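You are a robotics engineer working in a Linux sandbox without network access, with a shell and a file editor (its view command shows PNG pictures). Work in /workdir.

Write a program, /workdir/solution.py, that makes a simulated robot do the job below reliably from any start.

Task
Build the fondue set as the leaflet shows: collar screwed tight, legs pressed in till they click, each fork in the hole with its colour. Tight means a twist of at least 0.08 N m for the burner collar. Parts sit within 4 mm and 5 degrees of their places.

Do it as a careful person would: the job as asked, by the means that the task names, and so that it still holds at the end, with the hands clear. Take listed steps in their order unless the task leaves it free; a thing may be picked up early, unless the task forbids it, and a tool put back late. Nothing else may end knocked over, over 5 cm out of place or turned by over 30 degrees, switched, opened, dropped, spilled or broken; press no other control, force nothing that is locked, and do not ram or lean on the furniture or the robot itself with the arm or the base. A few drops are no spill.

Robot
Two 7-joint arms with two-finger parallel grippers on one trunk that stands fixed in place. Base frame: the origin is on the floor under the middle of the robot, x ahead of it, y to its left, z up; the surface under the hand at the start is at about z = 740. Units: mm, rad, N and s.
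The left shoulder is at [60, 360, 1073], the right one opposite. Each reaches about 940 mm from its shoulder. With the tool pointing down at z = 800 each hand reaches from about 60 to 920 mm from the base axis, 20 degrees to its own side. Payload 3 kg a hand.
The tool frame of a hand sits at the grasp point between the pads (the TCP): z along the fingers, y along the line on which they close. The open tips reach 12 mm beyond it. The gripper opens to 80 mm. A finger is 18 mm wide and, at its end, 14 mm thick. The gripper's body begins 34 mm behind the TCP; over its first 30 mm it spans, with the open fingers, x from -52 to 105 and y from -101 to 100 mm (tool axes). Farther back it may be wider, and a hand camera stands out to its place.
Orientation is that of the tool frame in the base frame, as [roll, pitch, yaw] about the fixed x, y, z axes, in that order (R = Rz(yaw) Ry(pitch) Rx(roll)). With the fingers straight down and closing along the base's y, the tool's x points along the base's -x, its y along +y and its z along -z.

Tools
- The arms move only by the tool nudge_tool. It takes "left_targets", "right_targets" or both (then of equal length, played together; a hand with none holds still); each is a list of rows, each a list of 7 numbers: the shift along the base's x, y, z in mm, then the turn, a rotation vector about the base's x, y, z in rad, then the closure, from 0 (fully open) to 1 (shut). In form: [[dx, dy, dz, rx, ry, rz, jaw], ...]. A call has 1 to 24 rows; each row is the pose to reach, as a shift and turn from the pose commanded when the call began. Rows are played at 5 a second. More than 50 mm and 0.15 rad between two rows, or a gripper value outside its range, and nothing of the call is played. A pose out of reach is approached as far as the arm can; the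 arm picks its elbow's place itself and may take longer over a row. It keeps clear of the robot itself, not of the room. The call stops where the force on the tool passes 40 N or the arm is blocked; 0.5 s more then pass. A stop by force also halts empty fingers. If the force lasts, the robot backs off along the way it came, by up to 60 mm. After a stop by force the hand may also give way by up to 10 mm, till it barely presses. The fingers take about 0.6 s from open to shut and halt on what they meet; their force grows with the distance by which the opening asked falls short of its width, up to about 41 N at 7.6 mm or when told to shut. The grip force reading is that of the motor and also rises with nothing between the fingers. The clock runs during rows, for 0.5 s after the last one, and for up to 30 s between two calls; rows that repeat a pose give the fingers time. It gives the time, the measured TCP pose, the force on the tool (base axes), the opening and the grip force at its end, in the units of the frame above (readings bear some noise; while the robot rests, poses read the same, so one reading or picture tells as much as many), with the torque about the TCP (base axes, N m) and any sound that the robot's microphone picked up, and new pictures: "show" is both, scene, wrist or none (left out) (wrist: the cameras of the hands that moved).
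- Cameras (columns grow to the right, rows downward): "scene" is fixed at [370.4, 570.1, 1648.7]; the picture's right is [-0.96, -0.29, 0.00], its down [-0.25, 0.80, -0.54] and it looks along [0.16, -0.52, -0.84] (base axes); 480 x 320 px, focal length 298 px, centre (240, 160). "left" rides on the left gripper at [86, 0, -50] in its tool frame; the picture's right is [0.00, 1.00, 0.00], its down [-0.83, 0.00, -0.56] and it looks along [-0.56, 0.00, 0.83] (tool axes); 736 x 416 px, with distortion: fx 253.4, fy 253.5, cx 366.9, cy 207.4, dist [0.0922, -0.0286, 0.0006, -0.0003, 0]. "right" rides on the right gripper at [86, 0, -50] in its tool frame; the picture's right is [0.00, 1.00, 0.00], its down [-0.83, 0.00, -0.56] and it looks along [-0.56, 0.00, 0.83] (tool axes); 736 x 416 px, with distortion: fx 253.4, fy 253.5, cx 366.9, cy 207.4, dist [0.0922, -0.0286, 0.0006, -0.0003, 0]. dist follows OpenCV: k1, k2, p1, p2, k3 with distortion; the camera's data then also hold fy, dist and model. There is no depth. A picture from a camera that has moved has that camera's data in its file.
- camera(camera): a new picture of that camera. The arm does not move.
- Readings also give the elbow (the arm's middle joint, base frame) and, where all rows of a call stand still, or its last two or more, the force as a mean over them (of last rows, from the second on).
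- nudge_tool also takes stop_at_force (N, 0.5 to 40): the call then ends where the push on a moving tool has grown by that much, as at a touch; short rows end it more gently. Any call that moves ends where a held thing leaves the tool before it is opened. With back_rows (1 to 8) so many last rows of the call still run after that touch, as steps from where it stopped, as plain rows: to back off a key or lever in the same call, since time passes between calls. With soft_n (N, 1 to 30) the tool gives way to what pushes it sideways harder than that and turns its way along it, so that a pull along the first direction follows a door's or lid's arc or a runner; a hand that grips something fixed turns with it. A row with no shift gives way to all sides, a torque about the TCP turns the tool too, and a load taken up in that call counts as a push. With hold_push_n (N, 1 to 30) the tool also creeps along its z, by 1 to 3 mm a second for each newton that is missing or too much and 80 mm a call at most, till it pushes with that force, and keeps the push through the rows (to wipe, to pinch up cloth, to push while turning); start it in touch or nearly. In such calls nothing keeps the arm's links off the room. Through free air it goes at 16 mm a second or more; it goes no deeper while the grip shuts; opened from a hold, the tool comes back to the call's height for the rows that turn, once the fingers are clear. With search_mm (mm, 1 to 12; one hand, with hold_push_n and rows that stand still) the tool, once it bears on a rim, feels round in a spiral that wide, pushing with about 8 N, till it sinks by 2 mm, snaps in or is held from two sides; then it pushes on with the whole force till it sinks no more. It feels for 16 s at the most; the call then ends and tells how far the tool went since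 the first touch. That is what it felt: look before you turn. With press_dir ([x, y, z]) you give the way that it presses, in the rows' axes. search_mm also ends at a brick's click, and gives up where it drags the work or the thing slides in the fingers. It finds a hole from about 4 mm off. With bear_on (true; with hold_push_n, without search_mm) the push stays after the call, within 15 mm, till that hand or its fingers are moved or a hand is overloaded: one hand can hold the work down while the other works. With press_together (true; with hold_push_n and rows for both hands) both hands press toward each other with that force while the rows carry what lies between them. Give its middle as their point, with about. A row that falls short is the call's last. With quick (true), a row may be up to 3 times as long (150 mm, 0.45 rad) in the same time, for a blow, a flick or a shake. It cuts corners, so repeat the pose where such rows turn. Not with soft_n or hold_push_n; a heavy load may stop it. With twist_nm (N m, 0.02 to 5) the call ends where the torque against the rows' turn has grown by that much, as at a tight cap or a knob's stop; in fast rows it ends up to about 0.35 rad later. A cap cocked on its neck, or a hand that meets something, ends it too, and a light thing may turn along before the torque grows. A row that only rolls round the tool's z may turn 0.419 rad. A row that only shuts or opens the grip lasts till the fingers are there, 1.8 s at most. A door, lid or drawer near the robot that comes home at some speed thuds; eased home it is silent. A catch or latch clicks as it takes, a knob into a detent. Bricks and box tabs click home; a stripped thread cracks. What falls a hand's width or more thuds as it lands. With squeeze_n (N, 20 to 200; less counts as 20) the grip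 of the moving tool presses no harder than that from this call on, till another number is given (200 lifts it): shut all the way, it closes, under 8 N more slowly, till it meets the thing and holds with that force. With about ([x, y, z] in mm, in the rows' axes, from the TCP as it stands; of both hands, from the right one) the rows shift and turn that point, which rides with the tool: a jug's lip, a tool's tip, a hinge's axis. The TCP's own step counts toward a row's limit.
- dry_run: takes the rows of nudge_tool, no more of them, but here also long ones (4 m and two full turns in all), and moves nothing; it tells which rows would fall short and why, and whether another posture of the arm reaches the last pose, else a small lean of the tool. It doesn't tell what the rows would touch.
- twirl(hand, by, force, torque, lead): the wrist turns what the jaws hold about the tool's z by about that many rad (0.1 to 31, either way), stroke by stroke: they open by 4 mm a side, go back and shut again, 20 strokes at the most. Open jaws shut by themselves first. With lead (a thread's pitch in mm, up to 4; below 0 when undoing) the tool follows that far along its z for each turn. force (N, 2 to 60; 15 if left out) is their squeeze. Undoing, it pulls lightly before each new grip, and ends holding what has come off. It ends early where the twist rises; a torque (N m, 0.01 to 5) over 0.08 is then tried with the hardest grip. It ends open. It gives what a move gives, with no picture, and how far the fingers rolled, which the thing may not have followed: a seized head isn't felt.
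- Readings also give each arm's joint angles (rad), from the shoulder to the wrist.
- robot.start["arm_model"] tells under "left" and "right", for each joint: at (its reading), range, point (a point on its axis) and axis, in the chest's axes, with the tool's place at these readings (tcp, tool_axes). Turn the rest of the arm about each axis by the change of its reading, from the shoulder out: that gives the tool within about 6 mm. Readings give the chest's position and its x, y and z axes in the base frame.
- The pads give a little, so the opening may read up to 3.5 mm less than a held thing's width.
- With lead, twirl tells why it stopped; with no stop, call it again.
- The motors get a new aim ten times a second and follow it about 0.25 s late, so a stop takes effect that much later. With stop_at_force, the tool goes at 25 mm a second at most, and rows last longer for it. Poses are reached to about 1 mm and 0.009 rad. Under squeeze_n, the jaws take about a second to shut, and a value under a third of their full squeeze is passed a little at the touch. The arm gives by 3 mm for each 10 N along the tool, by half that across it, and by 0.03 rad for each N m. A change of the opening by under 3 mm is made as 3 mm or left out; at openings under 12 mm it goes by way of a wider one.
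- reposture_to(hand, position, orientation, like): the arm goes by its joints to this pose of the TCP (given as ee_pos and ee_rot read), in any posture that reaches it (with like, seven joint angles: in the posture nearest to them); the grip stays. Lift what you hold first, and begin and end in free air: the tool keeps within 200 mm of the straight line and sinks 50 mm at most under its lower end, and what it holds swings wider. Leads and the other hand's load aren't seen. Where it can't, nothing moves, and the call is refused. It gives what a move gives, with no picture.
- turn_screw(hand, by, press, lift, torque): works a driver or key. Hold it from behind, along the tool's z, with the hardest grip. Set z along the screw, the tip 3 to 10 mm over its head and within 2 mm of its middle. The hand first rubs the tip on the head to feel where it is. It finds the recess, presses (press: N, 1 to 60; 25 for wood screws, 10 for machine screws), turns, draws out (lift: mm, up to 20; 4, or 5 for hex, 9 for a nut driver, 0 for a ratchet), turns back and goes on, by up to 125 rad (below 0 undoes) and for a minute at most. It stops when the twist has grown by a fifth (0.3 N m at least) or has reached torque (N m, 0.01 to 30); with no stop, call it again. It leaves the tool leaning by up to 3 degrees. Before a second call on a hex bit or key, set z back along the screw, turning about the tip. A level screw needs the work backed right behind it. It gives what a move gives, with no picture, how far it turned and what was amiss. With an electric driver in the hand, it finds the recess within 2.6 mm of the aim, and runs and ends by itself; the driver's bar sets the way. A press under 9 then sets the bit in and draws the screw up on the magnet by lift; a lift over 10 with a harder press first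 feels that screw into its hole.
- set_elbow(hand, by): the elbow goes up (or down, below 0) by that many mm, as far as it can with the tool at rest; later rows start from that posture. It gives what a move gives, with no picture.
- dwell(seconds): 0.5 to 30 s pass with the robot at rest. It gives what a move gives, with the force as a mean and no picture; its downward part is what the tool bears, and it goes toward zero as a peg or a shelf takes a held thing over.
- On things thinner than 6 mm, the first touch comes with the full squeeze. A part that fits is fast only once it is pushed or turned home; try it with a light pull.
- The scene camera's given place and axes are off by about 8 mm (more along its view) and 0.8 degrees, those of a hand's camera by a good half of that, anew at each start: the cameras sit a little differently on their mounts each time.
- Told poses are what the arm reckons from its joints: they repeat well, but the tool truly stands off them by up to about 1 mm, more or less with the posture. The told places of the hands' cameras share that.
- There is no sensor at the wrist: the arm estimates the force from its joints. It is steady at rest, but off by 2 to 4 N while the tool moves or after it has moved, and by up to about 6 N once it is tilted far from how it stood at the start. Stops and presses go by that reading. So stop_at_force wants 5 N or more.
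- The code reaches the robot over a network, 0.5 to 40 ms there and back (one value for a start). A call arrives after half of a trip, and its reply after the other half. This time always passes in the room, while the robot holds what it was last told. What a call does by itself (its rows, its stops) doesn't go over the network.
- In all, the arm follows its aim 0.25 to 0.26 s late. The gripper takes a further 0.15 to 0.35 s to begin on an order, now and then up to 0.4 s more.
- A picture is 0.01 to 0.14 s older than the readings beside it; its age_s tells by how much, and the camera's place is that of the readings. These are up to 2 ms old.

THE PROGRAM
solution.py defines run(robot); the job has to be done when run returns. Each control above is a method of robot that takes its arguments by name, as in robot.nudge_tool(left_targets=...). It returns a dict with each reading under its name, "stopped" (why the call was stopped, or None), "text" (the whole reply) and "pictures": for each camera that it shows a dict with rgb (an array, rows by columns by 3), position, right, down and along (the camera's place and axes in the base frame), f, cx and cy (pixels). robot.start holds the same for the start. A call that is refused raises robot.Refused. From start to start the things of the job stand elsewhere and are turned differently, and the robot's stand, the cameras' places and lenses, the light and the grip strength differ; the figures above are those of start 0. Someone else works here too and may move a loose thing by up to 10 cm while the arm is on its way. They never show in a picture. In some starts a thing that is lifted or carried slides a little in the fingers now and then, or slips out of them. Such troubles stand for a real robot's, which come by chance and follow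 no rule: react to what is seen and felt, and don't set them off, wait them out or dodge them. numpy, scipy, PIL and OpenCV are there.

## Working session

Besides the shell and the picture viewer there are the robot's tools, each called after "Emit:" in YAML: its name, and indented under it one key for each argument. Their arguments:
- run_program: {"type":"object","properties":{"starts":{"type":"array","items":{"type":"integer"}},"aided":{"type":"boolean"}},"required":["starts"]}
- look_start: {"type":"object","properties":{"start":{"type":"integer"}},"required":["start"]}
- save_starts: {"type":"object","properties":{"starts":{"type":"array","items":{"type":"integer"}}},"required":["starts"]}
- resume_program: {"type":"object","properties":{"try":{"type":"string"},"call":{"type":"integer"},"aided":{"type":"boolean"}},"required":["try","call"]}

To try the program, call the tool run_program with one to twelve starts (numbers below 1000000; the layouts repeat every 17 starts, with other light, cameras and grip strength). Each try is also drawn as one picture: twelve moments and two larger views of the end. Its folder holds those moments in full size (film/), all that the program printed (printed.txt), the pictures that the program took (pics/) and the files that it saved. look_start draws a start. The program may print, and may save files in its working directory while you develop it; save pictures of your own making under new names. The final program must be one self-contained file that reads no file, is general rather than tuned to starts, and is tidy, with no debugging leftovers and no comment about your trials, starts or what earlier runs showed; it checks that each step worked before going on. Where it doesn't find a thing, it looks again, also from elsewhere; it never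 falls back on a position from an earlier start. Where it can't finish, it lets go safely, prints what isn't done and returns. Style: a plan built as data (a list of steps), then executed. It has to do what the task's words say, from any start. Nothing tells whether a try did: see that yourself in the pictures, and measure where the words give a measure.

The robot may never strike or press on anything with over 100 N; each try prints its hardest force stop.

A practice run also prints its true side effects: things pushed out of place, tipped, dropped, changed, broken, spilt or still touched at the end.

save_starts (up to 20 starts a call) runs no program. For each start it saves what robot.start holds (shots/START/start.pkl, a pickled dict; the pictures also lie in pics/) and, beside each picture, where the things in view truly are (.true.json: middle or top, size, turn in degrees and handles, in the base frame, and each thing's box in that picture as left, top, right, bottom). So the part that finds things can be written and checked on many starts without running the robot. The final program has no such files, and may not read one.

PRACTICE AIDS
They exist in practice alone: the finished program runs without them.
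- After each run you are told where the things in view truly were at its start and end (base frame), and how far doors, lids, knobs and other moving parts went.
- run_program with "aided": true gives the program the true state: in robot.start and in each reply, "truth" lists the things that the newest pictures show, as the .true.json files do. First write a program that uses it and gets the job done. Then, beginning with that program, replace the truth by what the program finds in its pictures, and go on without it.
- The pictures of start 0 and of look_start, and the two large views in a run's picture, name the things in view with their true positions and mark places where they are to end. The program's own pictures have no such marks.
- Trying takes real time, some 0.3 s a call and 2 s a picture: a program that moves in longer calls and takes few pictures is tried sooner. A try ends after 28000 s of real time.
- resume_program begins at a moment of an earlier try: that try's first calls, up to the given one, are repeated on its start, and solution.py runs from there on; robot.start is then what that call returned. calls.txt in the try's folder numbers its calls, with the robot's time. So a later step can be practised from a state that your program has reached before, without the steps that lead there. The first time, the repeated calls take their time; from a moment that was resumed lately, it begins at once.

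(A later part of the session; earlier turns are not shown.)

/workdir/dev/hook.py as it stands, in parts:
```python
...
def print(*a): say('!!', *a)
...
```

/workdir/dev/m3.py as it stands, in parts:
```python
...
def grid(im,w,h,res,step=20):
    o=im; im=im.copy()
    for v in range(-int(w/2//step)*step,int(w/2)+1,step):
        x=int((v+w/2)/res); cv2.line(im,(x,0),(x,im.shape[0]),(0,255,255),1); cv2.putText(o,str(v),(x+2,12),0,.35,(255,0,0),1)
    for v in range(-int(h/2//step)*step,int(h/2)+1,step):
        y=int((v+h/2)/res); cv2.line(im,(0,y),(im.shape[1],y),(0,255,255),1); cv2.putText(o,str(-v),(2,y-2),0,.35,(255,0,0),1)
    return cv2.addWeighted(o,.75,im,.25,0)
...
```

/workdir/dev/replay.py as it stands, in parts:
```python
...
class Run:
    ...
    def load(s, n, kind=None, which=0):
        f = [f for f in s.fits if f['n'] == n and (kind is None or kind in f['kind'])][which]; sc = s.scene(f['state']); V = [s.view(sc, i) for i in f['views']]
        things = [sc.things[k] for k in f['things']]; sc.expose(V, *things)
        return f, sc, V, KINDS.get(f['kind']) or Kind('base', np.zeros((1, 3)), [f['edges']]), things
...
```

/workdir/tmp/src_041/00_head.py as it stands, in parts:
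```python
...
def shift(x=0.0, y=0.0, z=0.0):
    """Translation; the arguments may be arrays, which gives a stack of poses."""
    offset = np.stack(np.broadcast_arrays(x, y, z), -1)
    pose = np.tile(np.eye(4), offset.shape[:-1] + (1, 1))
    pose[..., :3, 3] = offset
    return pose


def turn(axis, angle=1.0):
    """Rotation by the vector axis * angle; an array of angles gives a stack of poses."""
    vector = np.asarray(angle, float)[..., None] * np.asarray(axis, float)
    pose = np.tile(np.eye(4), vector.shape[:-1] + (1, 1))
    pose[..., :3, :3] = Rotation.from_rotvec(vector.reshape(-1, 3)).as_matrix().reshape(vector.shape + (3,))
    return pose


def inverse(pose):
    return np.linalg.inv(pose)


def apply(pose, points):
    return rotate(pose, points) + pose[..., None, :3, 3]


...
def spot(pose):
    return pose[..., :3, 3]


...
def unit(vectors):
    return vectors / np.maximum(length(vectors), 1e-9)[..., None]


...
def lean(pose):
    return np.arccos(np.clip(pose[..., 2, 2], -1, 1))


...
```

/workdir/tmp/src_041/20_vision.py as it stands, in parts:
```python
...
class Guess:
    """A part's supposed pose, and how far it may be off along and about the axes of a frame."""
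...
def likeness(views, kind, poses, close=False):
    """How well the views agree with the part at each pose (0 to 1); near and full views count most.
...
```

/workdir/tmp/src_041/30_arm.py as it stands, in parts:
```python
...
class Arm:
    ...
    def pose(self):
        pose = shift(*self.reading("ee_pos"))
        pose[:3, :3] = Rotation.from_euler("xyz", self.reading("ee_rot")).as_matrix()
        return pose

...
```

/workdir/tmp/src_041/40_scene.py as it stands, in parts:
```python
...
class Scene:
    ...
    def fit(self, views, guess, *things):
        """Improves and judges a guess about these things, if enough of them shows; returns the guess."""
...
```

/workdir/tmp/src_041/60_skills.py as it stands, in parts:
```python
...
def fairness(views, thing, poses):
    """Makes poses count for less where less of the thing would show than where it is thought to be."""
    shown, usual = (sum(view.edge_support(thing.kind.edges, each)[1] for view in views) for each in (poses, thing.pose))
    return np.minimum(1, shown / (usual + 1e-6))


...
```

```bash
cd /workdir; ls runs | tail -14; grep -v '    fit' runs/043_start112/log.txt | awk -F'[][]' '$2>=400 && $2<=575' | cut -c1-260 | head -90
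```

```text
042_start113
042_start119
043_start104
043_start105
043_start109
043_start110
043_start111
043_start112
043_start113
043_start119
043_start120
043_start121
043_start122
043_start123
[402]   picked: op 10.8 F [-0.4  0.9 -1.1] M [0.09 0.1  0.03]
[404]   insert
[433]    l {'stop_at_force': 7} [481.3 187.3 944.2] F [-0.8 -0.1  0.4] op 10.3 | stopped in row 5 
[436]    l {'stop_at_force': 7} [483.  186.6 943.9] F [1.  0.2 0.7] op 10.3 | stopped in row 6 
[439]    l {'stop_at_force': 7} [482.1 188.7 943.9] F [ 0.3 -0.1 -1.7] op 10.3 | stopped in row 6 
[442]    l {'stop_at_force': 7} [480.3 187.7 943.6] F [ 0.7 -0.2 -1.9] op 10.3 | stopped in row 6 
[445]    l {'stop_at_force': 7} [480.2 185.2 943.2] F [-1.2  0.2  0.9] op 10.3 | stopped in row 6 
[448]    l {'stop_at_force': 7} [481.2 186.3 943.1] F [0.6 1.1 1.9] op 10.3 | stopped in row 5 
[459]    l {'stop_at_force': 7} [480.5 187.2 942.5] F [-0.6 -1.3 -0.4] op 10.3 | stopped in row 6 
[462]    l {'stop_at_force': 7} [481.5 187.1 942. ] F [-1.2 -0.5  1.6] op 10.3 | stopped in row 7 
[465]    l {'stop_at_force': 7} [476.  191.8 910.2] F [-0.2  0.8  0.4] op 10.3 | stopped in row 19 
[465]   inserted at [ 2.54 -3.8   6.49] F [-0.2  0.8  0.4]
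[466]   pressed [475.9 192.4 905.4] [-2.6  2.1  0.4] [ 0.05 -0.13  0.04]
[497] !! Mishap with the red fork: it does not sit right.
[505]     fallen red fork 2 160 0.02 [498. 190. 986.] 80 (163.7, [451.0, 190.0, 829.0], 35)
[513]     fallen red fork 4 160 0.02 [535. 197. 983.] 100 (175.9, [451.0, 190.0, 829.0], 35)
[520]     fallen red fork 2 160 0.02 [577. 144. 770.] 87 (146.9, [451.0, 190.0, 829.0], 35)
[535]     fallen red fork 2 160 0.06 [607. 315. 765.] 88 (209.7, [451.0, 190.0, 829.0], 35)
[539]     fallen red fork 3 30 0.00
[552]     fallen red fork 2 160 0.08 [ 581. -134.  767.] 83 (354.6, [451.0, 190.0, 829.0], 35)
[559]     fallen red fork 3 30 0.06 [ 575. -136.  744.] 88 (359.2, [451.0, 190.0, 829.0], 35)
[559] !! Mishap with the red fork: the right arm finds no way.
[559] !! Mishap with the red fork: the right arm finds no way.
[559] !! Mishap with the red fork: the right arm finds no way.
[559] !! Mishap with the red fork: the right arm finds no way.
[559] !! Mishap with the red fork: the right arm finds no way.
[559] !! Mishap with the red fork: the right arm finds no way.
[559] !! Mishap with the red fork: the right arm finds no way.
[559] !! Mishap with the red fork: the right arm finds no way.
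[559] !! Mishap with the red fork: the right arm finds no way.
[559] !! Mishap with the red fork: the right arm finds no way.
[559] !! Mishap with the red fork: the right arm finds no way.
[559] !! Mishap with the red fork: the right arm finds no way.
[559] !! Mishap with the red fork: the right arm finds no way.
[559] !! Mishap with the red fork: the right arm finds no way.
[559] !! Mishap with the red fork: the right arm finds no way.
[559] !! Mishap with the red fork: the right arm finds no way.
[559] !! Mishap with the red fork: the right arm finds no way.
[559] !! Mishap with the red fork: the right arm finds no way.
[559] !! Mishap with the red fork: the right arm finds no way.
[559] nd_again(scene, thing)
[559] END rss=325 t=1072 real=1338
```

```bash
cd /workdir; cat src/10_parts.py | sed -n 1,204p
```

```text
# --------------------------------------------------------------------------------------------- parts

WIRE = 2


def edge_rows(points, tangents, facing, limb, tone):
    """Edge points: place, direction, the way the face looks, a rod's radius, and which side is brighter.

    Seen from the camera, tone +1 means brighter on the right of the direction (outside a circle or rod),
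    0 means either way, and WIRE stands for a rod so thin that it shows as a line.
    """
    count = len(points)
    return np.c_[points, np.broadcast_to(tangents, (count, 3)), np.broadcast_to(facing, (count, 3)),
                 np.full(count, float(limb)), np.full(count, float(tone))]


def circle(radius, z, x=0.0, y=0.0, tone=0, half=0, count=0):
    """A level circle seen from above, or only its near (half=1) or far (half=-1) half."""
    radial = hoop(1, 0, count or int(np.clip(radius * 1.5, 8, 48)))
    return edge_rows(radial * radius + (x, y, z), np.cross(Z, radial), half * radial if half else Z, 0, tone)


def line(start, end, tone=0, facing=Z, limb=0.0, gap=5.0):
    marks = spread_over(np.array(start, float), end, gap)
    return edge_rows((marks[1:] + marks[:-1]) / 2, unit(marks[-1] - marks[0]), facing, limb, tone)


def rod(start, end, radius, tone=0, gap=5.0):
    """The two outlines of a cylinder, wherever they lie for the camera."""
    return np.r_[line(start, end, tone, 0, radius, gap), line(end, start, tone, 0, radius, gap)]


def post(radius, low, high, x=0.0, y=0.0, tone=0, gap=5.0):
    return rod((x, y, low), (x, y, high), radius, tone, gap)


def frame(x0, x1, y0, y1, z, tone=0, gap=8.0):
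    corners = [(x0, y0, z), (x1, y0, z), (x1, y1, z), (x0, y1, z)]
    return np.concatenate([line(a, b, tone, gap=gap) for a, b in zip(corners, corners[1:] + corners[:1])])


def flanks(x, y, low, high, count=8):
    """The upright and lower edges of the four sides of a block."""
    corners, up = np.array([(-x, -y, low), (x, -y, low), (x, y, low), (-x, y, low)]), (high - low) * Z
    return np.concatenate([line(p, q, facing=unit(np.cross(b - a, Z)), gap=np.clip(length(q - p) / count, 5, 10))
                           for a, b in zip(corners, np.roll(corners, -1, 0)) for p, q in ((a, b), (a, a + up), (b, b + up))])


@dataclass(eq=False)
class Kind:
    """What a part looks like and how much room it takes, in its own frame."""
    name: str
    skin: np.ndarray
    outlines: list = ()
    swatches: list = ()             # (colour, points); a part without a hub is searched for by the first point
    rest: np.ndarray = field(default_factory=shift)     # its pose when it is laid out on a top at z = 0
    folds: int = 1                  # it looks the same so many times in a turn; 0 if it is round
    swing: float = np.pi            # how far it may be turned either way
    hub: int = 0                    # so many of its first outlines are round about z; it is searched for by those
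    awkward: bool = False           # it takes the other hand's camera to see how it lies in the fingers

    @cached_property
    def edges(self):
        return np.concatenate(self.outlines).astype(np.float32)

    @cached_property
    def middle(self):
        return (self.skin.min(0) + self.skin.max(0)) / 2

    @cached_property
    def radius(self):
        return length(self.skin - self.middle).max()


TABLE_LEVEL = 740.0
BOARD_TOP = 25.5
RECESS_DEPTH = 12.0
SOCKETS = [(x, y) for x in (45.3, -45.3) for y in (45.3, -45.3)]
BOWL_RECESSES = [(x, -135.0) for x in (66.0, 0.0, -66.0)]
PINS = [(-58, 10.5), (-58, -10.5), (-88, 145), (88, 145)]
RAIL_HOLES = dict(zip(("red", "yellow", "green", "blue", "white", "purple"), np.arange(-65.0, 66, 26)))
LYING = turn(Y, -np.pi / 2)

BOARD = Kind(
    "board",
    np.concatenate([box_skin((-105, -175, -BOARD_TOP), (105, 175, 0))]
                   + [lathe_skin((3, 0), (3, 16)) + (x, y, 0) for x, y in PINS]),
    [circle(27.2, 0, tone=1), frame(-105, 105, -175, 175, 0, gap=10), flanks(105, 175, -22.2, 0),
     np.concatenate([circle(25.2, 0, x, y, tone=1) for x, y in BOWL_RECESSES]),
     np.concatenate([circle(7.85, 0, x, y, tone=1) for x, y in SOCKETS]),
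     np.concatenate([circle(4.0, 0, x, y, tone=1) for x, y in SOCKETS])],
    [("wood", [(x, y, 0) for y in (-165, 165, 0) for x in (-92, 92)]),
     ("table", [(x, y, -BOARD_TOP) for x, y in ((0, 205), (0, -205), (140, 100), (140, -100), (-130, 100), (-130, -100))])],
    shift(z=BOARD_TOP), hub=1)

BURNER = Kind(
    "burner bowl",
    np.concatenate([lathe_skin((0, 0), (26.4, 0), (26.4, 26)), box_skin((-62, -6, 13), (-26, 6, 16)),
                    box_skin((-85, -6.5, 13), (-62, 6.5, 26))]),
    [circle(26.3, 25.9), circle(23.4, 26, tone=1), post(26.3, 4, 24),
     line((-60, -6, 15.7), (-29, -6, 15.7), gap=4), line((-29, 6, 15.7), (-60, 6, 15.7), gap=4),
     rod((-83, 0, 20), (-64, 0, 20), 6.9, tone=1, gap=3)],
    [("black", [(-73, 0, 24), (-79, 0, 24), (-67, 0, 24)]), ("light", [(-73, 22, 10), (-73, -22, 10), (-104, 0, 10)])], hub=2)

CUP = Kind(
    "fuel cup", lathe_skin((0, 0), (22, 0), (22, 33), (0, 33)),
    [circle(22, 33), circle(20.2, 33, tone=1), post(22, 4, 31)],
    [("blue", np.r_[[(0, 0, 33)], hoop(15, 33, 6)])], folds=0)

COLLAR = Kind(
    "burner collar", lathe_skin((30, 0), (30, 25), (12.5, 25)),
    [circle(29.3, 24.9), circle(12.8, 25, tone=1), post(29.7, 3, 12), post(29.4, 20, 24, gap=2),
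     np.concatenate([circle(2.3, 25, x, y, tone=1)[::2] for x, y, _ in hoop(20.7, 0, 12)])],
    [("dim", [(0, 0, 25)]), ("light", hoop(16, 25, 4))], folds=12)

SNUFFER = Kind(
    "snuffer", lathe_skin((0, 0), (11, 0), (11, 6), (17.4, 6), (17.4, 9), (8.2, 9), (8.2, 26), (0, 26)),
    [circle(17.4, 8.9), circle(16.9, 5.9, half=1), post(8, 10, 23, tone=1, gap=2.5), circle(7.2, 8.9, tone=1, half=1),
     circle(7.8, 25.4, tone=1, half=-1)],
    [("black", np.r_[[(0, 0, 22)], hoop(4, 24, 3)]), ("light", hoop(28, 5, 6))], folds=0)

LEG = Kind(
    "stand leg", lathe_skin((0, 0), (3, 0), (3, 10), (6.2, 10), (6.2, 95), (3, 95), (3, 107), (0, 107)),
    [post(6.2, 12, 93, tone=1), circle(6.0, 10, tone=1, half=1, count=18), circle(6.2, 95, tone=1, half=-1, count=18), post(3, 97, 106, gap=2)],
    [("black", [(0, 0, z) for z in (52, 20, 36, 68, 84)])], folds=0)

RING = Kind(
    "pot ring",
    np.concatenate([lathe_skin((45, 0), (76, 0), (76, 9), (45, 9), (45, 0))]
                   + [apply(turn(Z, k * np.pi / 2), box_skin((58, -6, 9), (66, 6, 17))) for k in range(4)]),
    [circle(75.7, 9, tone=1, half=-1), circle(75.6, 0, tone=1, half=1), circle(45.4, 8.7, tone=-1, half=1), circle(45, 0.8, tone=-1, half=-1),
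     np.concatenate([circle(3.6, 9, x, y, tone=1) for x, y in SOCKETS])],
    [("black", hoop(60, 9, 8)), ("light", np.r_[hoop(25, 0, 3), hoop(95, 0, 4)])], folds=4, hub=4)

POT = Kind(
    "cheese pot",
    np.concatenate([lathe_skin((0, 0), (54, 0), (67, 25), (72, 71.5)),
                    apply(shift(72, 0, 55) @ turn(Y, 1.41), lathe_skin((10, 0), (10, 80), (0, 80)))]),
    [circle(71.8, 70.9, half=-1), circle(68.6, 71.4, tone=-1), post(70.9, 56, 68, gap=3), rod((84, 0, 57), (147, 0, 67.4), 10.4, tone=1, gap=4)],
    [("black", [(x, 0, 43 + x / 6) for x in (115, 95, 138)]), ("light", np.r_[[(115, 26, 60), (115, -26, 60)], hoop(40, 70, 5)])],
    hub=2, awkward=True)

BOWL = Kind(
    "pickle bowl", lathe_skin((0, 0), (24, 0), (24, 12), (28, 24), (28, 42)),
    [circle(27.7, 41.3, half=-1), circle(24.9, 42, tone=1), circle(23.7, 0.7, half=1), post(27.4, 24, 40, gap=3), post(23.8, 2, 11, gap=3)],
    [("beige", np.r_[[(0, 0, 42)], hoop(14, 42, 5)])], folds=0)

RAIL = Kind(
    "fork rail", box_skin((-100, -22, 0), (100, 22, 45)),
    [frame(-100, 100, -22, 22, 45),
     np.concatenate([circle(6.0, 45, x, y) for x in RAIL_HOLES.values() for y in (-13.5, 13.5)]),
     np.concatenate([circle(3.8, 45, x, tone=1) for x in RAIL_HOLES.values()]),
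     circle(3.3, 45, -88, tone=1), circle(5.3, 45, 88, tone=1), flanks(100, 22, 0, 45)],
    [(colour, [(x, -13.5, 45), (x, 13.5, 45)]) for colour, x in RAIL_HOLES.items()])


def fork(colour):
    swatches = [(colour, [(0, 0, z) for z in (200, 191, 209)]), ("black", [(0, 0, z) for z in (152, 128, 178)])]
    return Kind(
        colour + " fork", lathe_skin((3.5, 0), (3.5, 25), (1.5, 30), (1.5, 120), (6.5, 122), (6.5, 215), (0, 215)),
        [post(6.0, 128, 183, tone=1), post(6.15, 187, 213), circle(6.2, 185.1, half=1, count=14), circle(5.4, 214.6, half=-1, count=16),
         line((0, 0, 24), (0, 0, 116), WIRE, 0, gap=3.5), *(line((0, y, 2), (0, y, 18), WIRE, 0) for y in (-2.5, 2.5))],
        swatches[::-1] if colour == "white" else swatches, shift(z=20) @ LYING, folds=0, awkward=True)


FORKS = {colour: fork(colour) for colour in RAIL_HOLES}

RODS = (LEG, *FORKS.values())


def tumbled(kind, foot, *rims):
    """A round part as it looks from the side and from below, where its foot and its rims, each (radius, z), show."""
    edges = kind.edges.copy()
    edges[(edges[:, :2] * edges[:, 6:8]).sum(1) < 0, 6:9] = Z
    sole = circle(*foot)
    sole[:, 6:9] = -Z
    return replace(kind, outlines=[edges, sole, *(circle(*rim, half=1) for rim in rims)], swatches=[("any", [kind.middle])], hub=0)


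TUMBLED = {BURNER: tumbled(BURNER, (26.3, 0), (26.3, 0), (26.3, 26)), CUP: tumbled(CUP, (22, 0), (22, 0), (22, 33)),
           COLLAR: tumbled(COLLAR, (29.7, 0), (29.7, 0), (29.3, 25)), SNUFFER: tumbled(SNUFFER, (11, 0), (11, 0)),
           BOWL: tumbled(BOWL, (23.7, 0), (27.7, 41.3))}
# A fallen leg is told from shadows by its colour alone; its ends differ only in their pegs.
FALLEN = {**TUMBLED, LEG: replace(LEG, outlines=LEG.outlines[:3], swatches=[("soot", LEG.swatches[0][1])])}

LEAFLET = Kind(
    "leaflet", box_skin((0, -216, -3), (306, 216, 0), gap=7),
    [frame(0, 306, -216, 216, 0, gap=14), frame(13, 72, -178, -80, 0, tone=1, gap=6)],
    [("wood", [(x, y, 0) for x in (20, 64) for y in (-105, -150)]), ("white", [(42, y, 0) for y in (-195, -62, 100)])],
    turn(Y, -np.pi / 3), swing=0.4)

BLOCK_HOLES = [shift(x, 0, 7) for x in (-54, -18, 18, 54)]
LEG_BLOCK = Kind("leg block", box_skin((-72, -22, 0), (72, 22, 17)))
FULL_BLOCK = Kind(
    "block of legs", LEG_BLOCK.skin,
    [frame(-72, 72, -22, 22, 17)] + [LEG.edges + np.r_[spot(hole), np.zeros(8)] for hole in BLOCK_HOLES],
    [("black", [(x, 0, z) for z in (80, 35) for x in (-18, 54, -54, 18)]), ("wood", [(x, y, 17) for x in (-36, 36) for y in (-15, 15)])],
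    folds=2)

FORK_IN_RACK = shift(141, 0, 20) @ LYING
FORK_RACK = Kind("fork rack", np.concatenate([box_skin((-42, -105, 0), (88, 105, 6))]
                                             + [box_skin((x, -105, 6), (x + 10, 105, 21)) for x in (-42, 78)]))
```

```bash
cd /workdir; cat src/20_vision.py; cat dev/g1.py dev/lib.py
```

```text
# -------------------------------------------------------------------------------------------- vision

# Each colour is a box in (brightness, redness, yellowness), all relative to the table's white.
COLOURS = {
    "black": ((0.0, -0.12, -0.15), (0.42, 0.16, 0.22)),
    "soot": ((0.0, -0.12, -0.15), (0.36, 0.07, 0.1)),
    "dim": ((0.0, -0.12, -0.15), (0.6, 0.16, 0.22)),
    "any": ((0, -1, -1), (9, 1, 1)),
    "light": ((0.4, -1, -1), (9, 1, 1)),
    "table": ((0.55, -0.04, -0.04), (9, 0.04, 0.05)),
    "white": ((0.7, -0.04, -0.04), (9, 0.05, 0.08)),
    "beige": ((0.25, -0.03, 0.025), (1.1, 0.06, 0.16)),
    "wood": ((0.35, 0.06, 0.1), (1.3, 0.2, 0.28)),
    "red": ((0.15, 0.27, 0.0), (1.2, 1, 0.36)),
    "yellow": ((0.4, -0.02, 0.22), (1.3, 0.15, 0.6)),
    "green": ((0.15, -1, 0.0), (1.2, -0.06, 0.4)),
    "blue": ((0.15, -1, -1), (1.2, 0.0, -0.1)),
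    "purple": ((0.15, 0.07, -1), (1.2, 0.3, -0.04)),
}
COLOUR_BLUR = np.array([0.12, 0.025, 0.025], np.float32)
NEAREST = 35.0      # what is closer to a camera does not show properly


def resemblance(shades, colour):
    low, high = np.array(COLOURS[colour], np.float32)
    outside = np.maximum(np.maximum(low - shades, shades - high), 0) / COLOUR_BLUR
    return np.exp(-(outside ** 2).sum(-1))


class View:
    """A picture of a hand camera, with the pose of that hand."""

    def __init__(self, picture, tool, mount, hand, robot_skin):
        self.tool, self.mount, self.hand, self.robot_skin = tool, mount, hand, robot_skin
        self.focal = np.array([picture["f"], picture.get("fy", picture["f"])], np.float32)
        self.centre = np.array([picture["cx"], picture["cy"]], np.float32)
        self.lens = [float(k) for k in picture.get("dist", np.zeros(5))]
        self.image = cv2.GaussianBlur(np.asarray(picture["rgb"], np.float32), (0, 0), 0.7)
        self.size = np.array(self.image.shape[1::-1])
        self.veil = None
        self.slack = np.array((0.4, 0.4, 0.4, 0.001, 0.001, 0.001))       # how far the camera may be off

    @property
    def camera(self):
        return self.tool @ self.mount

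    @cached_property
    def shades(self):
        bright = self.image.mean(-1)
        tint = np.ptp(self.image, axis=-1) / (bright + 1)
        pale = (bright >= np.percentile(bright, 40)) & (bright > 50)
        pale &= tint <= np.percentile(tint[pale], 25)
        red, green, blue = np.moveaxis(self.image / np.median(self.image[pale], 0), -1, 0)
        total = red + green + blue
        return np.stack([total / 3, (red - green) / (total + 0.1), ((red + green) / 2 - blue) / (total + 0.1)], -1)

    @cached_property
    def slopes(self):
        """Per pixel: the edge's direction as a doubled angle, scaled by how clear it is, and the slope of brightness."""
        dx, dy = (cv2.Sobel(self.image, cv2.CV_32F, *order) for order in ((1, 0), (0, 1)))
        xx, yy, xy = (cv2.GaussianBlur((a * b).sum(-1), (0, 0), 0.9) for a, b in ((dx, dx), (dy, dy), (dx, dy)))
        power = xx + yy + max(8 * np.median(xx + yy), 1500)
        return np.stack([(xx - yy) / power, 2 * xy / power, dx.sum(-1), dy.sum(-1)], -1)

    def project(self, points):
        """Pixels and depths of points, and which of them lie in the picture."""
        camera = self.camera.astype(points.dtype)
        x, y, depth = np.moveaxis((points - spot(camera)) @ camera[:3, :3], -1, 0)
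        x, y = np.clip(np.stack([x, y]) / np.maximum(depth, 1), -2, 2)
        k1, k2, p1, p2, k3 = self.lens
        r2 = x * x + y * y
        gain = 1 + r2 * (k1 + r2 * (k2 + r2 * k3))
        u = (x * gain + 2 * p1 * x * y + p2 * (r2 + 2 * x * x)) * self.focal[0] + self.centre[0]
        v = (y * gain + 2 * p2 * x * y + p1 * (r2 + 2 * y * y)) * self.focal[1] + self.centre[1]
        inside = (depth > 12) & (r2 < 3) & (u > 1) & (v > 1) & (u < self.size[0] - 2) & (v < self.size[1] - 2)
        return np.stack([u, v], -1), depth, inside

    def sample(self, layer, pixels):
        u, v = (np.clip(pixels[..., k] + 0.5, 0, self.size[k] - 1).astype(np.int32) for k in (0, 1))
        return layer[v, u]

    def hide_behind(self, clutter, allowance):
        """From now on, ignore what lies more than the allowance behind the robot or these surface points."""
        pixels, depth, inside = self.project(np.r_[self.robot_skin, clutter].astype(np.float32))
        self.veil = np.full(self.image.shape[:2], 1e4, np.float32)
        bands = (12, 45, 70, 110, 180, 300, 2000)
        for near, far in zip(bands, bands[1:]):
            chosen = inside & (depth >= near) & (depth < far)
            layer = np.full_like(self.veil, 1e4)
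            np.minimum.at(layer, tuple(np.rint(pixels[chosen, ::-1]).astype(int).T), depth[chosen] + allowance)
            width = int(2.5 * self.focal[0] / max(near, 30)) * 2 + 1
            self.veil = np.minimum(self.veil, cv2.erode(layer, np.ones((width, width), np.uint8)))

    def sight(self, points):
        pixels, depth, inside = self.project(points)
        return pixels, inside & (depth > NEAREST) & (depth < self.sample(self.veil, pixels))

    def trace(self, edges, poses):
        """Where edge points lie at these poses: in space, in the picture, their normals there, and if they show."""
        points, tangents = apply(poses, edges[:, :3]), rotate(poses, edges[:, 3:6])
        to_eye = spot(self.camera).astype(points.dtype) - points
        across, limb = np.cross(tangents, to_eye), edges[:, 9:10]
        ratio = np.minimum(limb / (length(across)[..., None] + 1e-3), 1)
        across = unit(across)
        points = points + limb * (across * np.sqrt(1 - ratio ** 2) + np.cross(across, tangents) * ratio)
        pixels, seen = self.sight(points)
        along = unit(self.project(points + tangents)[0] - pixels)
        seen &= ((rotate(poses, edges[:, 6:9]) * unit(to_eye)).sum(-1) >= 0.2 * length(edges[:, 6:9])) & (ratio[..., 0] < 0.8)
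        return points, pixels, np.stack([-along[..., 1], along[..., 0]], -1), seen

    def blank_out(self, edges, pose):
        """Takes the edges of a known thing out of the picture, so that nothing else is credited with them."""
        points, pixels, normals, seen = self.trace(edges, pose)
        along = normals[:, ::-1] * (4, -4) * self.focal / length(points - spot(self.camera))[:, None]
        cv2.polylines(self.slopes, np.rint(np.stack([pixels - along, pixels + along], 1)[seen]).astype(np.int32), False, 0, 3)

    def silhouette(self, colour):
        """Leaves nothing of the picture but the shapes that have this colour."""
        self.image = cv2.cvtColor(200 - 100 * resemblance(self.shades, colour), cv2.COLOR_GRAY2RGB)

    def edge_support(self, edges, poses):
        """For each pose: how clearly the picture bears the visible edges out (0 to 1), and the share that is visible."""
        if poses.ndim == 3 and len(poses) * len(edges) > 100_000:       # in halves, to spare memory
            return np.hstack([self.edge_support(edges, half) for half in np.array_split(poses, 2)])
        _, pixels, normals, seen = self.trace(edges, poses.astype(np.float32))
        cos2, sin2, dx, dy = np.moveaxis(self.sample(self.slopes, pixels), -1, 0)
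        nx, ny = np.moveaxis(normals, -1, 0)
        tones = edges[:, 10] * (edges[:, 10] != WIRE)
        support = np.maximum(cos2 * (nx * nx - ny * ny) + 2 * sin2 * nx * ny, 0) * (tones * (nx * dx + ny * dy) >= 0)
        return (support * seen).sum(-1) / (seen.sum(-1) + min(5, 0.05 * len(edges))), seen.mean(-1)

    def colour_at(self, colour, points):
        """How well the colour at points agrees (0 to 1); what cannot be seen counts as fair."""
        pixels, seen = self.sight(points)
        return np.where(seen, resemblance(self.sample(self.shades, pixels), colour), 0.6)

    def find_edges(self, pixels, normals, tones, window):
        """Offsets along the normals to the edges that are really there, and how far each can be trusted."""
        steps = np.arange(-np.ceil(window) - 3.5, np.ceil(window) + 3.6, 0.5)
        probe = pixels[:, None] + steps[:, None] * normals[:, None]
        along = normals[:, None, ::-1] * (1, -1)
        profile = sum(cv2.remap(self.image, (probe + k * along).astype(np.float32), None, cv2.INTER_CUBIC) for k in (-1, 0, 1)) / 3
        rise, middle = profile[:, 6:-4] - profile[:, 4:-6], profile[:, 5:-5]
        ridge = np.sqrt(np.maximum(((middle - profile[:, :-10]) * (middle - profile[:, 10:])).sum(-1), 0))
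        strength = np.where(tones[:, None] == WIRE, ridge, length(rise) * (tones[:, None] * rise.sum(-1) >= 0))
        before, here, after, steps = strength[:, :-2], strength[:, 1:-1], strength[:, 2:], steps[6:-6]
        peaks = np.where((here >= before) & (here > after), here, 0)
        best = np.arange(len(pixels)), np.argmax(np.sqrt(peaks) * np.exp(-0.5 * (steps / window) ** 2), 1)
        fine = 0.25 * (before - after)[best] / np.minimum((before - 2 * here + after)[best], -1e-6)
        return steps[best[1]] + np.clip(fine, -0.5, 0.5), np.clip((peaks[best] - 2) / 10, 0, 1)


def twist(amounts):
    return shift(*np.moveaxis(amounts[..., :3], -1, 0)) @ turn(amounts[..., 3:])


@dataclass
class Guess:
    """A part's supposed pose, and how far it may be off along and about the axes of a frame."""
    kind: Kind
    pose: np.ndarray
    slack: tuple
    frame: np.ndarray = None
    change: np.ndarray = field(default_factory=lambda: np.zeros(6))
    veils: dict = field(default_factory=dict)       # the views that count for it, if not all, and what hides it in each
    merit: float = None                             # its likeness once it is fitted, unless it is out of sight

    def __post_init__(self):
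        self.slack = np.array(self.slack, float)
        if self.frame is None:
            self.frame = shift(*apply(self.pose, [self.kind.middle])[0])

    def changed_by(self, change):
        return self.frame @ twist(change) @ inverse(self.frame) @ self.pose

    @property
    def best(self):
        return self.changed_by(self.change)

    def refuted(self, least):
        return self.merit is not None and self.merit < least


def resting(mm, rad):
    return mm, mm, 0.3, 0.003, 0.003, rad


def home_in(views, guess, rounds=4, count=400):
    """Tries poses all over the guess's slack, then ever closer around the best one."""
    noise = np.random.default_rng(0).standard_normal((rounds, count, 6))
    noise[:, 0] = 0
    edges = guess.kind.edges[::1 + len(guess.kind.edges) // 160]
    for k in range(rounds):
        changes = guess.change + noise[k] * guess.slack * 0.45 ** k
        poses = guess.changed_by(changes)
        supports, shares = np.stack([view.edge_support(edges, poses) for view in views], 1)
        merit = (supports * shares).sum(0) / (shares.sum(0) + 0.05) - 0.004 * ((changes / guess.slack) ** 2).sum(1)
        guess.change = changes[np.argmax(merit)]


def adjust(views, guesses, windows=(2.5, 1.8, 1.3, 1.0), mount_slack=None):
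    """Least squares on the edges, for the guesses and the cameras together.

    Each view may be a little off by itself; with mount_slack the views of a hand share one error. Returns the fitted mounts.
    """
    cameras = [view.hand if mount_slack else view for view in views]
    slots = [len(guesses) + cameras.index(camera) for camera in cameras]
    mounts = [view.mount for view in views]
    state = np.array([guess.change for guess in guesses] + [np.zeros(6)] * len(views))
    stiffness = np.concatenate([guess.slack for guess in guesses] + [mount_slack or view.slack for view in views]) ** -2.0

    def effect(slopes, points, frame_):
        return np.c_[slopes @ frame_[:3, :3], np.cross(points - spot(frame_), slopes) @ frame_[:3, :3]]

    for window in np.repeat(windows, 2):
        normal, pull = np.diag(stiffness), -stiffness * state.ravel()
        for (view, slot), (index, guess) in product(zip(views, slots), enumerate(guesses)):
            if guess.veils and view not in guess.veils:
                continue
            view.veil = guess.veils.get(view, view.veil)
            *traced, seen = view.trace(guess.kind.edges, guess.best)
            points, pixels, normals = (column[seen] for column in traced)
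            if not seen.any():
                continue
            zoom = np.clip(100 / length(points - spot(view.camera)), 1, 4)[:, None]
            offsets, trust = view.find_edges(pixels, normals * zoom, guess.kind.edges[seen, 10], window)
            weights = trust / (1 + (offsets / (0.35 * window)) ** 2)
            slopes = ((view.project(points[:, None] + 0.1 * np.eye(3))[0] - pixels[:, None]) * normals[:, None]).sum(-1) / 0.1 / zoom
            rows = np.zeros((len(points),) + state.shape)
            rows[:, index] = effect(slopes, points, guess.frame @ shift(*guess.change[:3]))
            rows[:, slot] = -effect(slopes, points, view.camera)
            rows = rows.reshape(len(points), -1)
            normal += (rows.T * weights) @ rows
            pull += rows.T @ (weights * offsets)
        state = state + np.linalg.solve(normal, pull).reshape(state.shape)
        for guess, change in zip(guesses, state):
            guess.change = change
        for view, mount, slot in zip(views, mounts, slots):
            view.mount = mount @ twist(state[slot])
    fitted = [view.mount for view in views]
    for view, mount in zip(views, mounts):
        view.mount = mount
    return fitted


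@contextmanager
def remounted(views, mounts):
    """Lets the views have other mounts for a while."""
    former = [view.mount for view in views]
    for view, mount in zip(views, mounts):
        view.mount = mount
    yield
    for view, mount in zip(views, former):
        view.mount = mount


def likeness(views, kind, poses, close=False):
    """How well the views agree with the part at each pose (0 to 1); near and full views count most.

    In close views, with the hand's shadow on it, colour counts for less and a glimpse of the part will do.
    """
    total = weight = seen = 0
    for view in views:
        support, share = view.edge_support(kind.edges, poses)
        colours = [view.colour_at(colour, apply(poses, points)).mean(-1) for colour, points in kind.swatches]
        tint = 0.7 + 0.3 * np.mean(colours, 0) if close else 0.2 + 0.4 * np.mean(colours, 0) + 0.4 * np.min(colours, 0)
        worth = (share * 300 / length(spot(view.camera) - apply(poses, [kind.middle])[..., 0, :])) ** 2
        total, weight, seen = total + worth * support * tint, weight + worth, np.maximum(seen, share)
    return total / (weight + 1e-9) * np.minimum(1, seen / (0.05 if close else 0.55))


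def best_apart(kind, poses, merits, count):
    """Indices of the best poses, leaving out those that lie where a better one does."""
    corners = apply(poses, kind.middle + np.outer((-0.5, 0.5), Z if kind.folds == 0 else X) * kind.radius * (kind.folds < 2))
    left, chosen = np.argsort(-merits), []
    while len(left) and len(chosen) < count:
        chosen.append(left[0])
        left = left[length(corners[left] - corners[left[0]]).max(-1) > 15]
    return chosen


def sweep(view, kind, rest, low, high, count):
    """The likeliest poses of a part that lies like rest within a rectangle, judged from one view."""
    marks = [(colour, point) for colour, points in kind.swatches for point in apply(rest, points)]
    anchor = spot(rest) if kind.hub else marks[0][1]
    gap = 2.5 if kind.hub else max(2.5, kind.radius / 60)
    grid = np.stack(np.meshgrid(*(np.arange(a, b, gap) for a, b in zip(low, high)), anchor[2]), -1).reshape(-1, 3)
    grid = grid[length(grid - spot(view.camera)) < 520].astype(np.float32)
    if kind.hub:
        hub, grid = np.concatenate(kind.outlines[:kind.hub], dtype=np.float32), grid[view.project(grid)[2]]
        for samples, keep in ((10, 3000), (100, 100)):
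            support, share = view.edge_support(hub[::1 + len(hub) // samples], shift(*(grid - anchor).T) @ rest)
            grid = grid[np.argsort(-support * np.minimum(share, 0.6))[:keep]]
    else:
        grid = grid[view.colour_at(marks[0][0], grid) > 0.65]
    swing = kind.swing / kind.folds if kind.folds else np.pi * (lean(rest) > 0.1)
    arm = length(apply(rest, kind.edges[:, :3])[:, :2] - anchor[:2]).max()
    turns = turn(Z, np.linspace(-swing, swing, int(swing * arm / gap) + 1, endpoint=False))
    places, yaws = np.divmod(np.arange(len(grid) * len(turns)), len(turns))
    flaws = np.zeros(len(places))
    for colour, point in marks:
        flaws += 1 - view.colour_at(colour, grid[places] + np.float32(rotate(turns, [point - anchor])[:, 0])[yaws])
        keep = flaws <= max(0.8, np.median(flaws)) if len(flaws) > 15000 else slice(None)
        places, yaws, flaws = places[keep], yaws[keep], flaws[keep]
    poses = shift(*grid[places].T) @ (turns @ shift(*-anchor) @ rest)[yaws]
    on_table = ((spot(poses)[:, :2] > low) & (spot(poses)[:, :2] < high)).all(1)
    poses, colours = poses[on_table], np.maximum(1 - 1.5 * flaws[on_table] / len(marks), 0)
    if not len(poses):
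        return []
    for samples, keep in ((20, 600), (160, 200)):
        support, share = view.edge_support(kind.edges[::1 + len(kind.edges) // samples], poses)
        merits = support * np.minimum(share / 0.4, 1) * colours
        order = np.argsort(-merits)[:keep]
        poses, colours, merits = poses[order], colours[order], merits[order]
    return [poses[k] for k in best_apart(kind, poses, merits, count)]


def search(views, kind, rest, low, high, count):
    """Up to count (likeness, pose) pairs for a part within a rectangle, the best first."""
    poses = np.array([pose for view in views for pose in sweep(view, kind, rest, low, high, count + 1)])
    found = []
    for k in best_apart(kind, poses, likeness(views, kind, poses), count + 3) if len(poses) else ():
        guess = Guess(kind, poses[k], resting(3, 3 / kind.radius))
        near = [view for view in views if view.edge_support(kind.edges, poses[k])[1] > 0.15]
        if near:
            home_in(near, guess, 2, 150)
            adjust(near, [guess], windows=(2, 1.2))
            found.append(guess.best)
    if not found:
        return []
    merits = likeness(views, kind, np.array(found))
    return [(merits[k], found[k]) for k in best_apart(kind, np.array(found), merits, count)]


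def table_outline(views, height):
    """The low and high corner of the table's top, from where its colour shows."""
    xs, ys = np.arange(100.0, 1300, 5), np.arange(-1100.0, 1100, 5)
    grid = np.stack(np.meshgrid(xs, ys, height, indexing="ij"), -1)[:, :, 0]
    votes = np.zeros(grid.shape[:2])
    for view in views:
        pixels, seen = view.sight(grid)
        pale = resemblance(view.sample(view.shades, pixels), "table")
        votes += seen * (pale - 0.4) / length(grid - spot(view.camera)) ** 3
    top = cv2.morphologyEx((votes > 0).astype(np.uint8), cv2.MORPH_OPEN, np.ones((7, 7), np.uint8))
    _, labels, stats, _ = cv2.connectedComponentsWithStats(top)
    top = labels == 1 + np.argmax(stats[1:, cv2.CC_STAT_AREA])
    columns = top[:, top.any(0)]
    front, back = np.percentile(columns.argmax(0), 25), np.percentile(len(xs) - 1 - columns[::-1].argmax(0), 40)
    return np.array([xs[int(front)], ys[top.any(0)][0]]), np.array([xs[int(back)], ys[top.any(0)][-1]])


def calibrate(close, far, board_poses):
    """Fits the board and the cameras' mounts to the close views, from each first guess, and then to the far views too.

    Returns (likeness, board, mounts).
    """
    def fitted(views, pose, windows):
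        guess = Guess(BOARD, pose, (20, 20, 10, 0.001, 0.001, 0.1))
        mounts = adjust(views, [guess], windows, (8, 8, 15, 0.02, 0.02, 0.02))
        with remounted(views, mounts):
            return likeness(views, BOARD, guess.best), guess.best, {view.hand: view.mount for view in views}

    _, pose, mounts = max((fitted(close, pose, (14, 12, 10, 8, 6, 4, 3, 2)) for pose in board_poses), key=lambda result: result[0])
    with remounted(close + far, [mounts[view.hand] for view in close + far]):
        return fitted(close + far, pose, (8, 6, 5, 4, 3, 2, 1.5, 1))
from replay import *
R = Run(sys.argv[1])
for n in map(int, sys.argv[2:]):
    f = [f for f in R.fits if f['n'] <= n][-1]; sc = R.scene(f['state'])
    rd = R.log['reads'][n]; sc.arms[0].readings.update(f['views'][-1]['arms']); sc.arms[0].readings.update(rd)
    for arm in sc.arms:
        if arm.pose[2, 3] > 1050: continue
        print(n, arm.name, spot(arm.pose), arm.pose[:3, :3].T.round(2).tolist(), arm.joints, arm.opening, 'M', arm.reading('moment'))
        P = apply(arm.pose, hand_skin(arm.opening)); B = arm.links(arm.joints[None])[0]
        for t in sc.things:
            tree = cKDTree(t.cloud); d, i = tree.query(P); db = tree.query(B)[0] - LINK_RADII
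            if min(d.min(), db.min()) < 30: print('   ', t.kind.name, 'hand %.1f' % d.min(), 'at tool', apply(inverse(arm.pose), [t.cloud[i[d.argmin()]]])[0].round(), 'link %.1f' % db.min(), db.argmin())
        print('    floor', (P[:, 2].min() - sc.level).round(1), (B[:, 2] - LINK_RADII - sc.level).min().round(1))
import sys, glob, pickle, time, os
for _f in sorted(glob.glob('/workdir/src/*.py')):
    exec(compile(open(_f).read(), _f, 'exec'), globals())
np.set_printoptions(precision=2, suppress=True, linewidth=200)
def save(n, im): cv2.imwrite(f'/workdir/tmp/{n}.png', np.ascontiguousarray(im[..., ::-1]))
NOM = np.array([[0, -.8274, -.5616, 86], [1, 0, 0, 0], [0, -.5616, .8274, -50], [0, 0, 0, 1.]])
def P4(p, R):
    M = np.eye(4); M[:3, :3] = R; M[:3, 3] = p; return M
def fingers0(op):
    f = np.r_[box_skin((-10, 0, -6), (10, 14, 12)), box_skin((-10, 4, -20), (10, 20, -6)), box_skin((-10, 6, -36), (10, 26, -20))] + (0, op / 2, 0)
    return np.r_[f, f * (1, -1, 1), box_skin((-22, -101, -60), (22, 101, -34))]
CALS = pickle.load(open('/workdir/dev/cals.pkl', 'rb'))
def dataset(s, cal=True):
    D, T, A = pickle.load(open(glob.glob(f'/workdir/runs/00[67]_start{s}/data.pkl')[0], 'rb'))
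    out = []
    for tag, h, P, pose, op in D:
        e = CALS[s][4:10] if h == 'left' else CALS[s][10:16]
        tool = P4(*pose)
        v = View(P, tool, NOM @ twist(np.r_[e[:3], e[3:] / 100]) if cal else NOM, h, apply(tool, fingers0(op))); v.tag = tag
        v.hide_behind(np.zeros((0, 3)), 10); out.append(v)
    return out, T
def truth_pose(t, table=740):
    n = t['name']; c = np.array(t['centre'], float); yaw = np.radians(t['yaw']); base = shift(c[0], c[1], table)
    if n == 'fondue board': return BOARD, base @ turn(Z, yaw + np.pi / 2) @ shift(z=BOARD_TOP)
    if n == 'burner bowl': return BURNER, base @ turn(Z, yaw + np.pi / 2) @ shift(29.3)
    if n == 'cheese pot': return POT, base @ turn(Z, yaw - np.pi / 2) @ shift(-39.5)
    if n == 'fork rail': return RAIL, base @ turn(Z, yaw + np.pi / 2)
    if n == 'stand leg': return LEG, base @ shift(z=7)
    if 'dipping' in n: return FORKS[n.split()[0]], base @ turn(Z, yaw + np.pi / 2) @ shift(107.5, 0, 20) @ LYING
    k = {'fuel cup': CUP, 'snuffer': SNUFFER, 'pot ring': RING, 'pickle bowl': BOWL, 'burner collar': COLLAR}[n]
    return k, base @ turn(Z, yaw)
def overlay(view, items, size=300, pad=12, full=False):
    pts = []
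    for kind, pose in items:
        _, u, _, seen = view.trace(kind.edges, pose); pts.append(u[seen])
    u = np.concatenate(pts) if pts else np.zeros((0, 2))
    if full or not len(u): lo = np.zeros(2, int); hi = view.size
    else: lo = np.maximum(u.min(0) - pad, 0).astype(int); hi = np.minimum(u.max(0) + pad, view.size).astype(int)
    k = size / max(hi - lo)
    im = np.clip(cv2.resize(view.image[lo[1]:hi[1], lo[0]:hi[0]], None, fx=k, fy=k, interpolation=cv2.INTER_CUBIC), 0, 255).astype(np.uint8)
    for q in (u - lo + .5) * k - .5: cv2.circle(im, tuple(int(v) for v in q * 16), 12, (0, 255, 0), -1, cv2.LINE_AA, 4)
    if full: return np.ascontiguousarray(im[::-1, ::-1])
    o = np.zeros((size, size, 3), np.uint8); o[:im.shape[0], :im.shape[1]] = im[:size, :size]; return np.ascontiguousarray(o[::-1, ::-1])
def montage(name, ims, cols):
    ims = list(ims)
    while len(ims) % cols: ims.append(ims[0] * 0)
    save(name, np.vstack([np.hstack(ims[i:i + cols]) for i in range(0, len(ims), cols)]))
```

```bash
cd /workdir; grep 'fit' runs/043_start112/log.txt | awk -F'[][]' '$2>=400 && $2<=500' | cut -c1-160; cd dev; ALL=1 python3 replay.py 043_start112 423:fork 431:fork 457:fork
```

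```text
[401]     fit red fork x1 0.56 d [-0.33 -0.4   0.  ] [-0. -0. -0.]
[401]     fit red fork x2 0.66 d [0.08 0.23 0.01] [0. 0. 0.]
[404]     fit stand leg x1 -1.00 d [0. 0. 0.] [0. 0. 0.]
[404]     fit stand leg x1 -1.00 d [0. 0. 0.] [0. 0. 0.]
[417]     fit red fork x1 0.27 d [-0.26 -0.   -0.97] [ 0.  -1.4  0. ]
[417]     fit board x1 0.79 d [-0.81  0.35  0.04] [-0.1  0.  -0. ]
[417]     fit base x2 0.54 d [-0.26  0.31  0.03] [-0.  -0.   0.1]
[423]     fit red fork x2 0.27 d [-0.25  0.1  -0.94] [-0.2 -0.9 -0.6]
[423]     fit red fork x2 0.41 d [ 0.   -0.15  0.04] [-0.  -0.3 -0.3]
[423]     fit board x1 0.79 d [0.26 0.35 0.05] [-0.  -0.  -0.1]
[423]     fit base x3 0.62 d [-0.27  0.27  0.12] [ 0.  -0.1  0. ]
[431]     fit red fork x2 0.26 d [-0.6   0.11 -1.55] [-0.7 -2.8 -2. ]
[431]     fit red fork x2 0.36 d [-0.8  -0.16  0.51] [ 0.2  1.6 -0.9]
[431]     fit board x1 0.79 d [-0.33 -0.26  0.14] [-0.1  0.  -0. ]
[431]     fit base x3 0.59 d [0.04 0.17 0.01] [ 0.  -0.1  0.1]
[457]     fit red fork x2 0.26 d [-0.66  0.01 -1.  ] [-1.1 -3.4 -3.4]
[457]     fit red fork x2 0.40 d [-0.36  0.09 -0.1 ] [-0.1  0.6 -0.4]
[457]     fit board x1 0.77 d [0.03 0.22 0.04] [0.1 0.1 0.1]
[457]     fit base x3 0.65 d [-0.15  0.46 -0.13] [ 0.  -0.1  0. ]
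[481]     fit board x2 0.75 d [ 0.83 -0.43 -0.26] [ 0.1 -0.1  0. ]
[481]     fit red fork x2 0.35 d [-0.19  0.41 -0.19] [-0.8 -7.  -0. ]
[489]     fit board x3 0.71 d [ 0.28 -0.07 -0.05] [ 0.  -0.1 -0. ]
[489]     fit red fork x3 0.23 d [ 0.13 -0.44  0.13] [-1.  -1.6  0. ]
[497]     fit board x3 0.71 d [ 0.58 -0.38 -0.09] [-0.  -0.1  0.1]
[497]     fit red fork x3 0.27 d [-0.39 -0.57  2.74] [ 0.3 -7.4 -0. ]
```

```bash
cd /workdir/dev; cat > t70.py <<'E'
from replay import *
import time
def slid2(arm, views, widest):
    ahead, drop, swing = (grid.ravel() for grid in np.meshgrid(np.arange(-4, 11, 2.0), np.arange(-6, 36, 1.5), np.arange(-widest, widest, 0.02)))
    down = unit(-arm.pose[2, :3] * (1, 0, 1))
    poses = arm.pose @ shift(*(np.outer(down, drop) + np.outer(Z, ahead))) @ turn(Y, swing) @ inverse(arm.grip)
    m = likeness(views, arm.held.kind, poses, close=True) * fairness(views, arm.held, poses)
    k = np.argmax(m); print('   best', ahead[k], drop[k], np.degrees(swing[k]).round(1), m[k].round(2), len(poses))
    return poses[k]
R = Run('043_start112')
for n in (423, 431, 457):
    f, sc, V, kind, th = R.load(n, 'fork', 0)
    arm = next(a for a in sc.arms if a.held)
    print(n, arm.name, 'tool', arm.pose[:3, :3].T.round(2).tolist(), 'grip', spot(arm.grip), [(t['centre'], t['tilt']) for m, t in R.log['truth']['red dipping fork'] if m == n], 'model centre', arm.held.centre)
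    for fn in (slid_pose, slid2):
        t = time.time(); p = fn(arm, V, 1.2); dt = time.time() - t
        g = sc.fit(V, Guess(kind, p, (1.5, 0.7, 1.5, 0.03, 0.025, 0.03), frame=arm.pose), arm.held)
        d = inverse(arm.pose) @ g.best @ arm.grip
        print('  ', fn.__name__, '%.1fs' % dt, 'merit %.2f' % g.merit, 'centre', apply(g.best, [kind.middle])[0], 'lean', np.degrees(lean(g.best)).round(1), 'shift', spot(d))
E
python3 t70.py
```

```text
423 left tool [[0.29, 0.0, 0.96], [0.04, -1.0, -0.01], [0.96, 0.04, -0.29]] grip [  3.92   0.   137.85] [([486.0, 187.0, 964.0], 14)] model centre [484.24 186.66 963.03]
   slid_pose 0.4s merit 0.40 centre [480.61 187.04 966.96] lean 7.5 shift [ 4.28 -0.05 -1.52]
   best 10.0 -4.5 -12.6 0.62 26880
   slid2 2.1s merit 0.59 centre [486.31 186.74 964.23] lean 14.3 shift [4.09 0.09 8.25]
431 left tool [[0.28, 0.01, 0.96], [0.04, -1.0, 0.0], [0.96, 0.04, -0.28]] grip [  3.92   0.   137.85] [([486.0, 187.0, 926.0], 14)] model centre [484.34 187.03 925.04]
   slid_pose 0.4s merit 0.35 centre [478.01 185.89 889.81] lean 14.4 shift [-33.51   0.37  11.08]
   best 10.0 -4.5 -13.8 0.6 26880
   slid2 2.1s merit 0.59 centre [487.22 186.2  927.65] lean 14.1 shift [5.37 0.67 9.12]
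457 left tool [[0.28, 0.01, 0.96], [0.04, -1.0, -0.0], [0.96, 0.04, -0.28]] grip [  3.92   0.   137.85] [([485.0, 186.0, 923.0], 17)] model centre [484.64 185.96 921.94]
   slid_pose 0.4s merit 0.40 centre [477.42 185.23 915.38] lean 13.3 shift [-6.33  0.19  1.62]
   best 10.0 -3.0 -17.2 0.64 26880
   slid2 2.1s merit 0.65 centre [485.03 186.26 922.58] lean 17.1 shift [ 3.02 -0.02  8.88]
```

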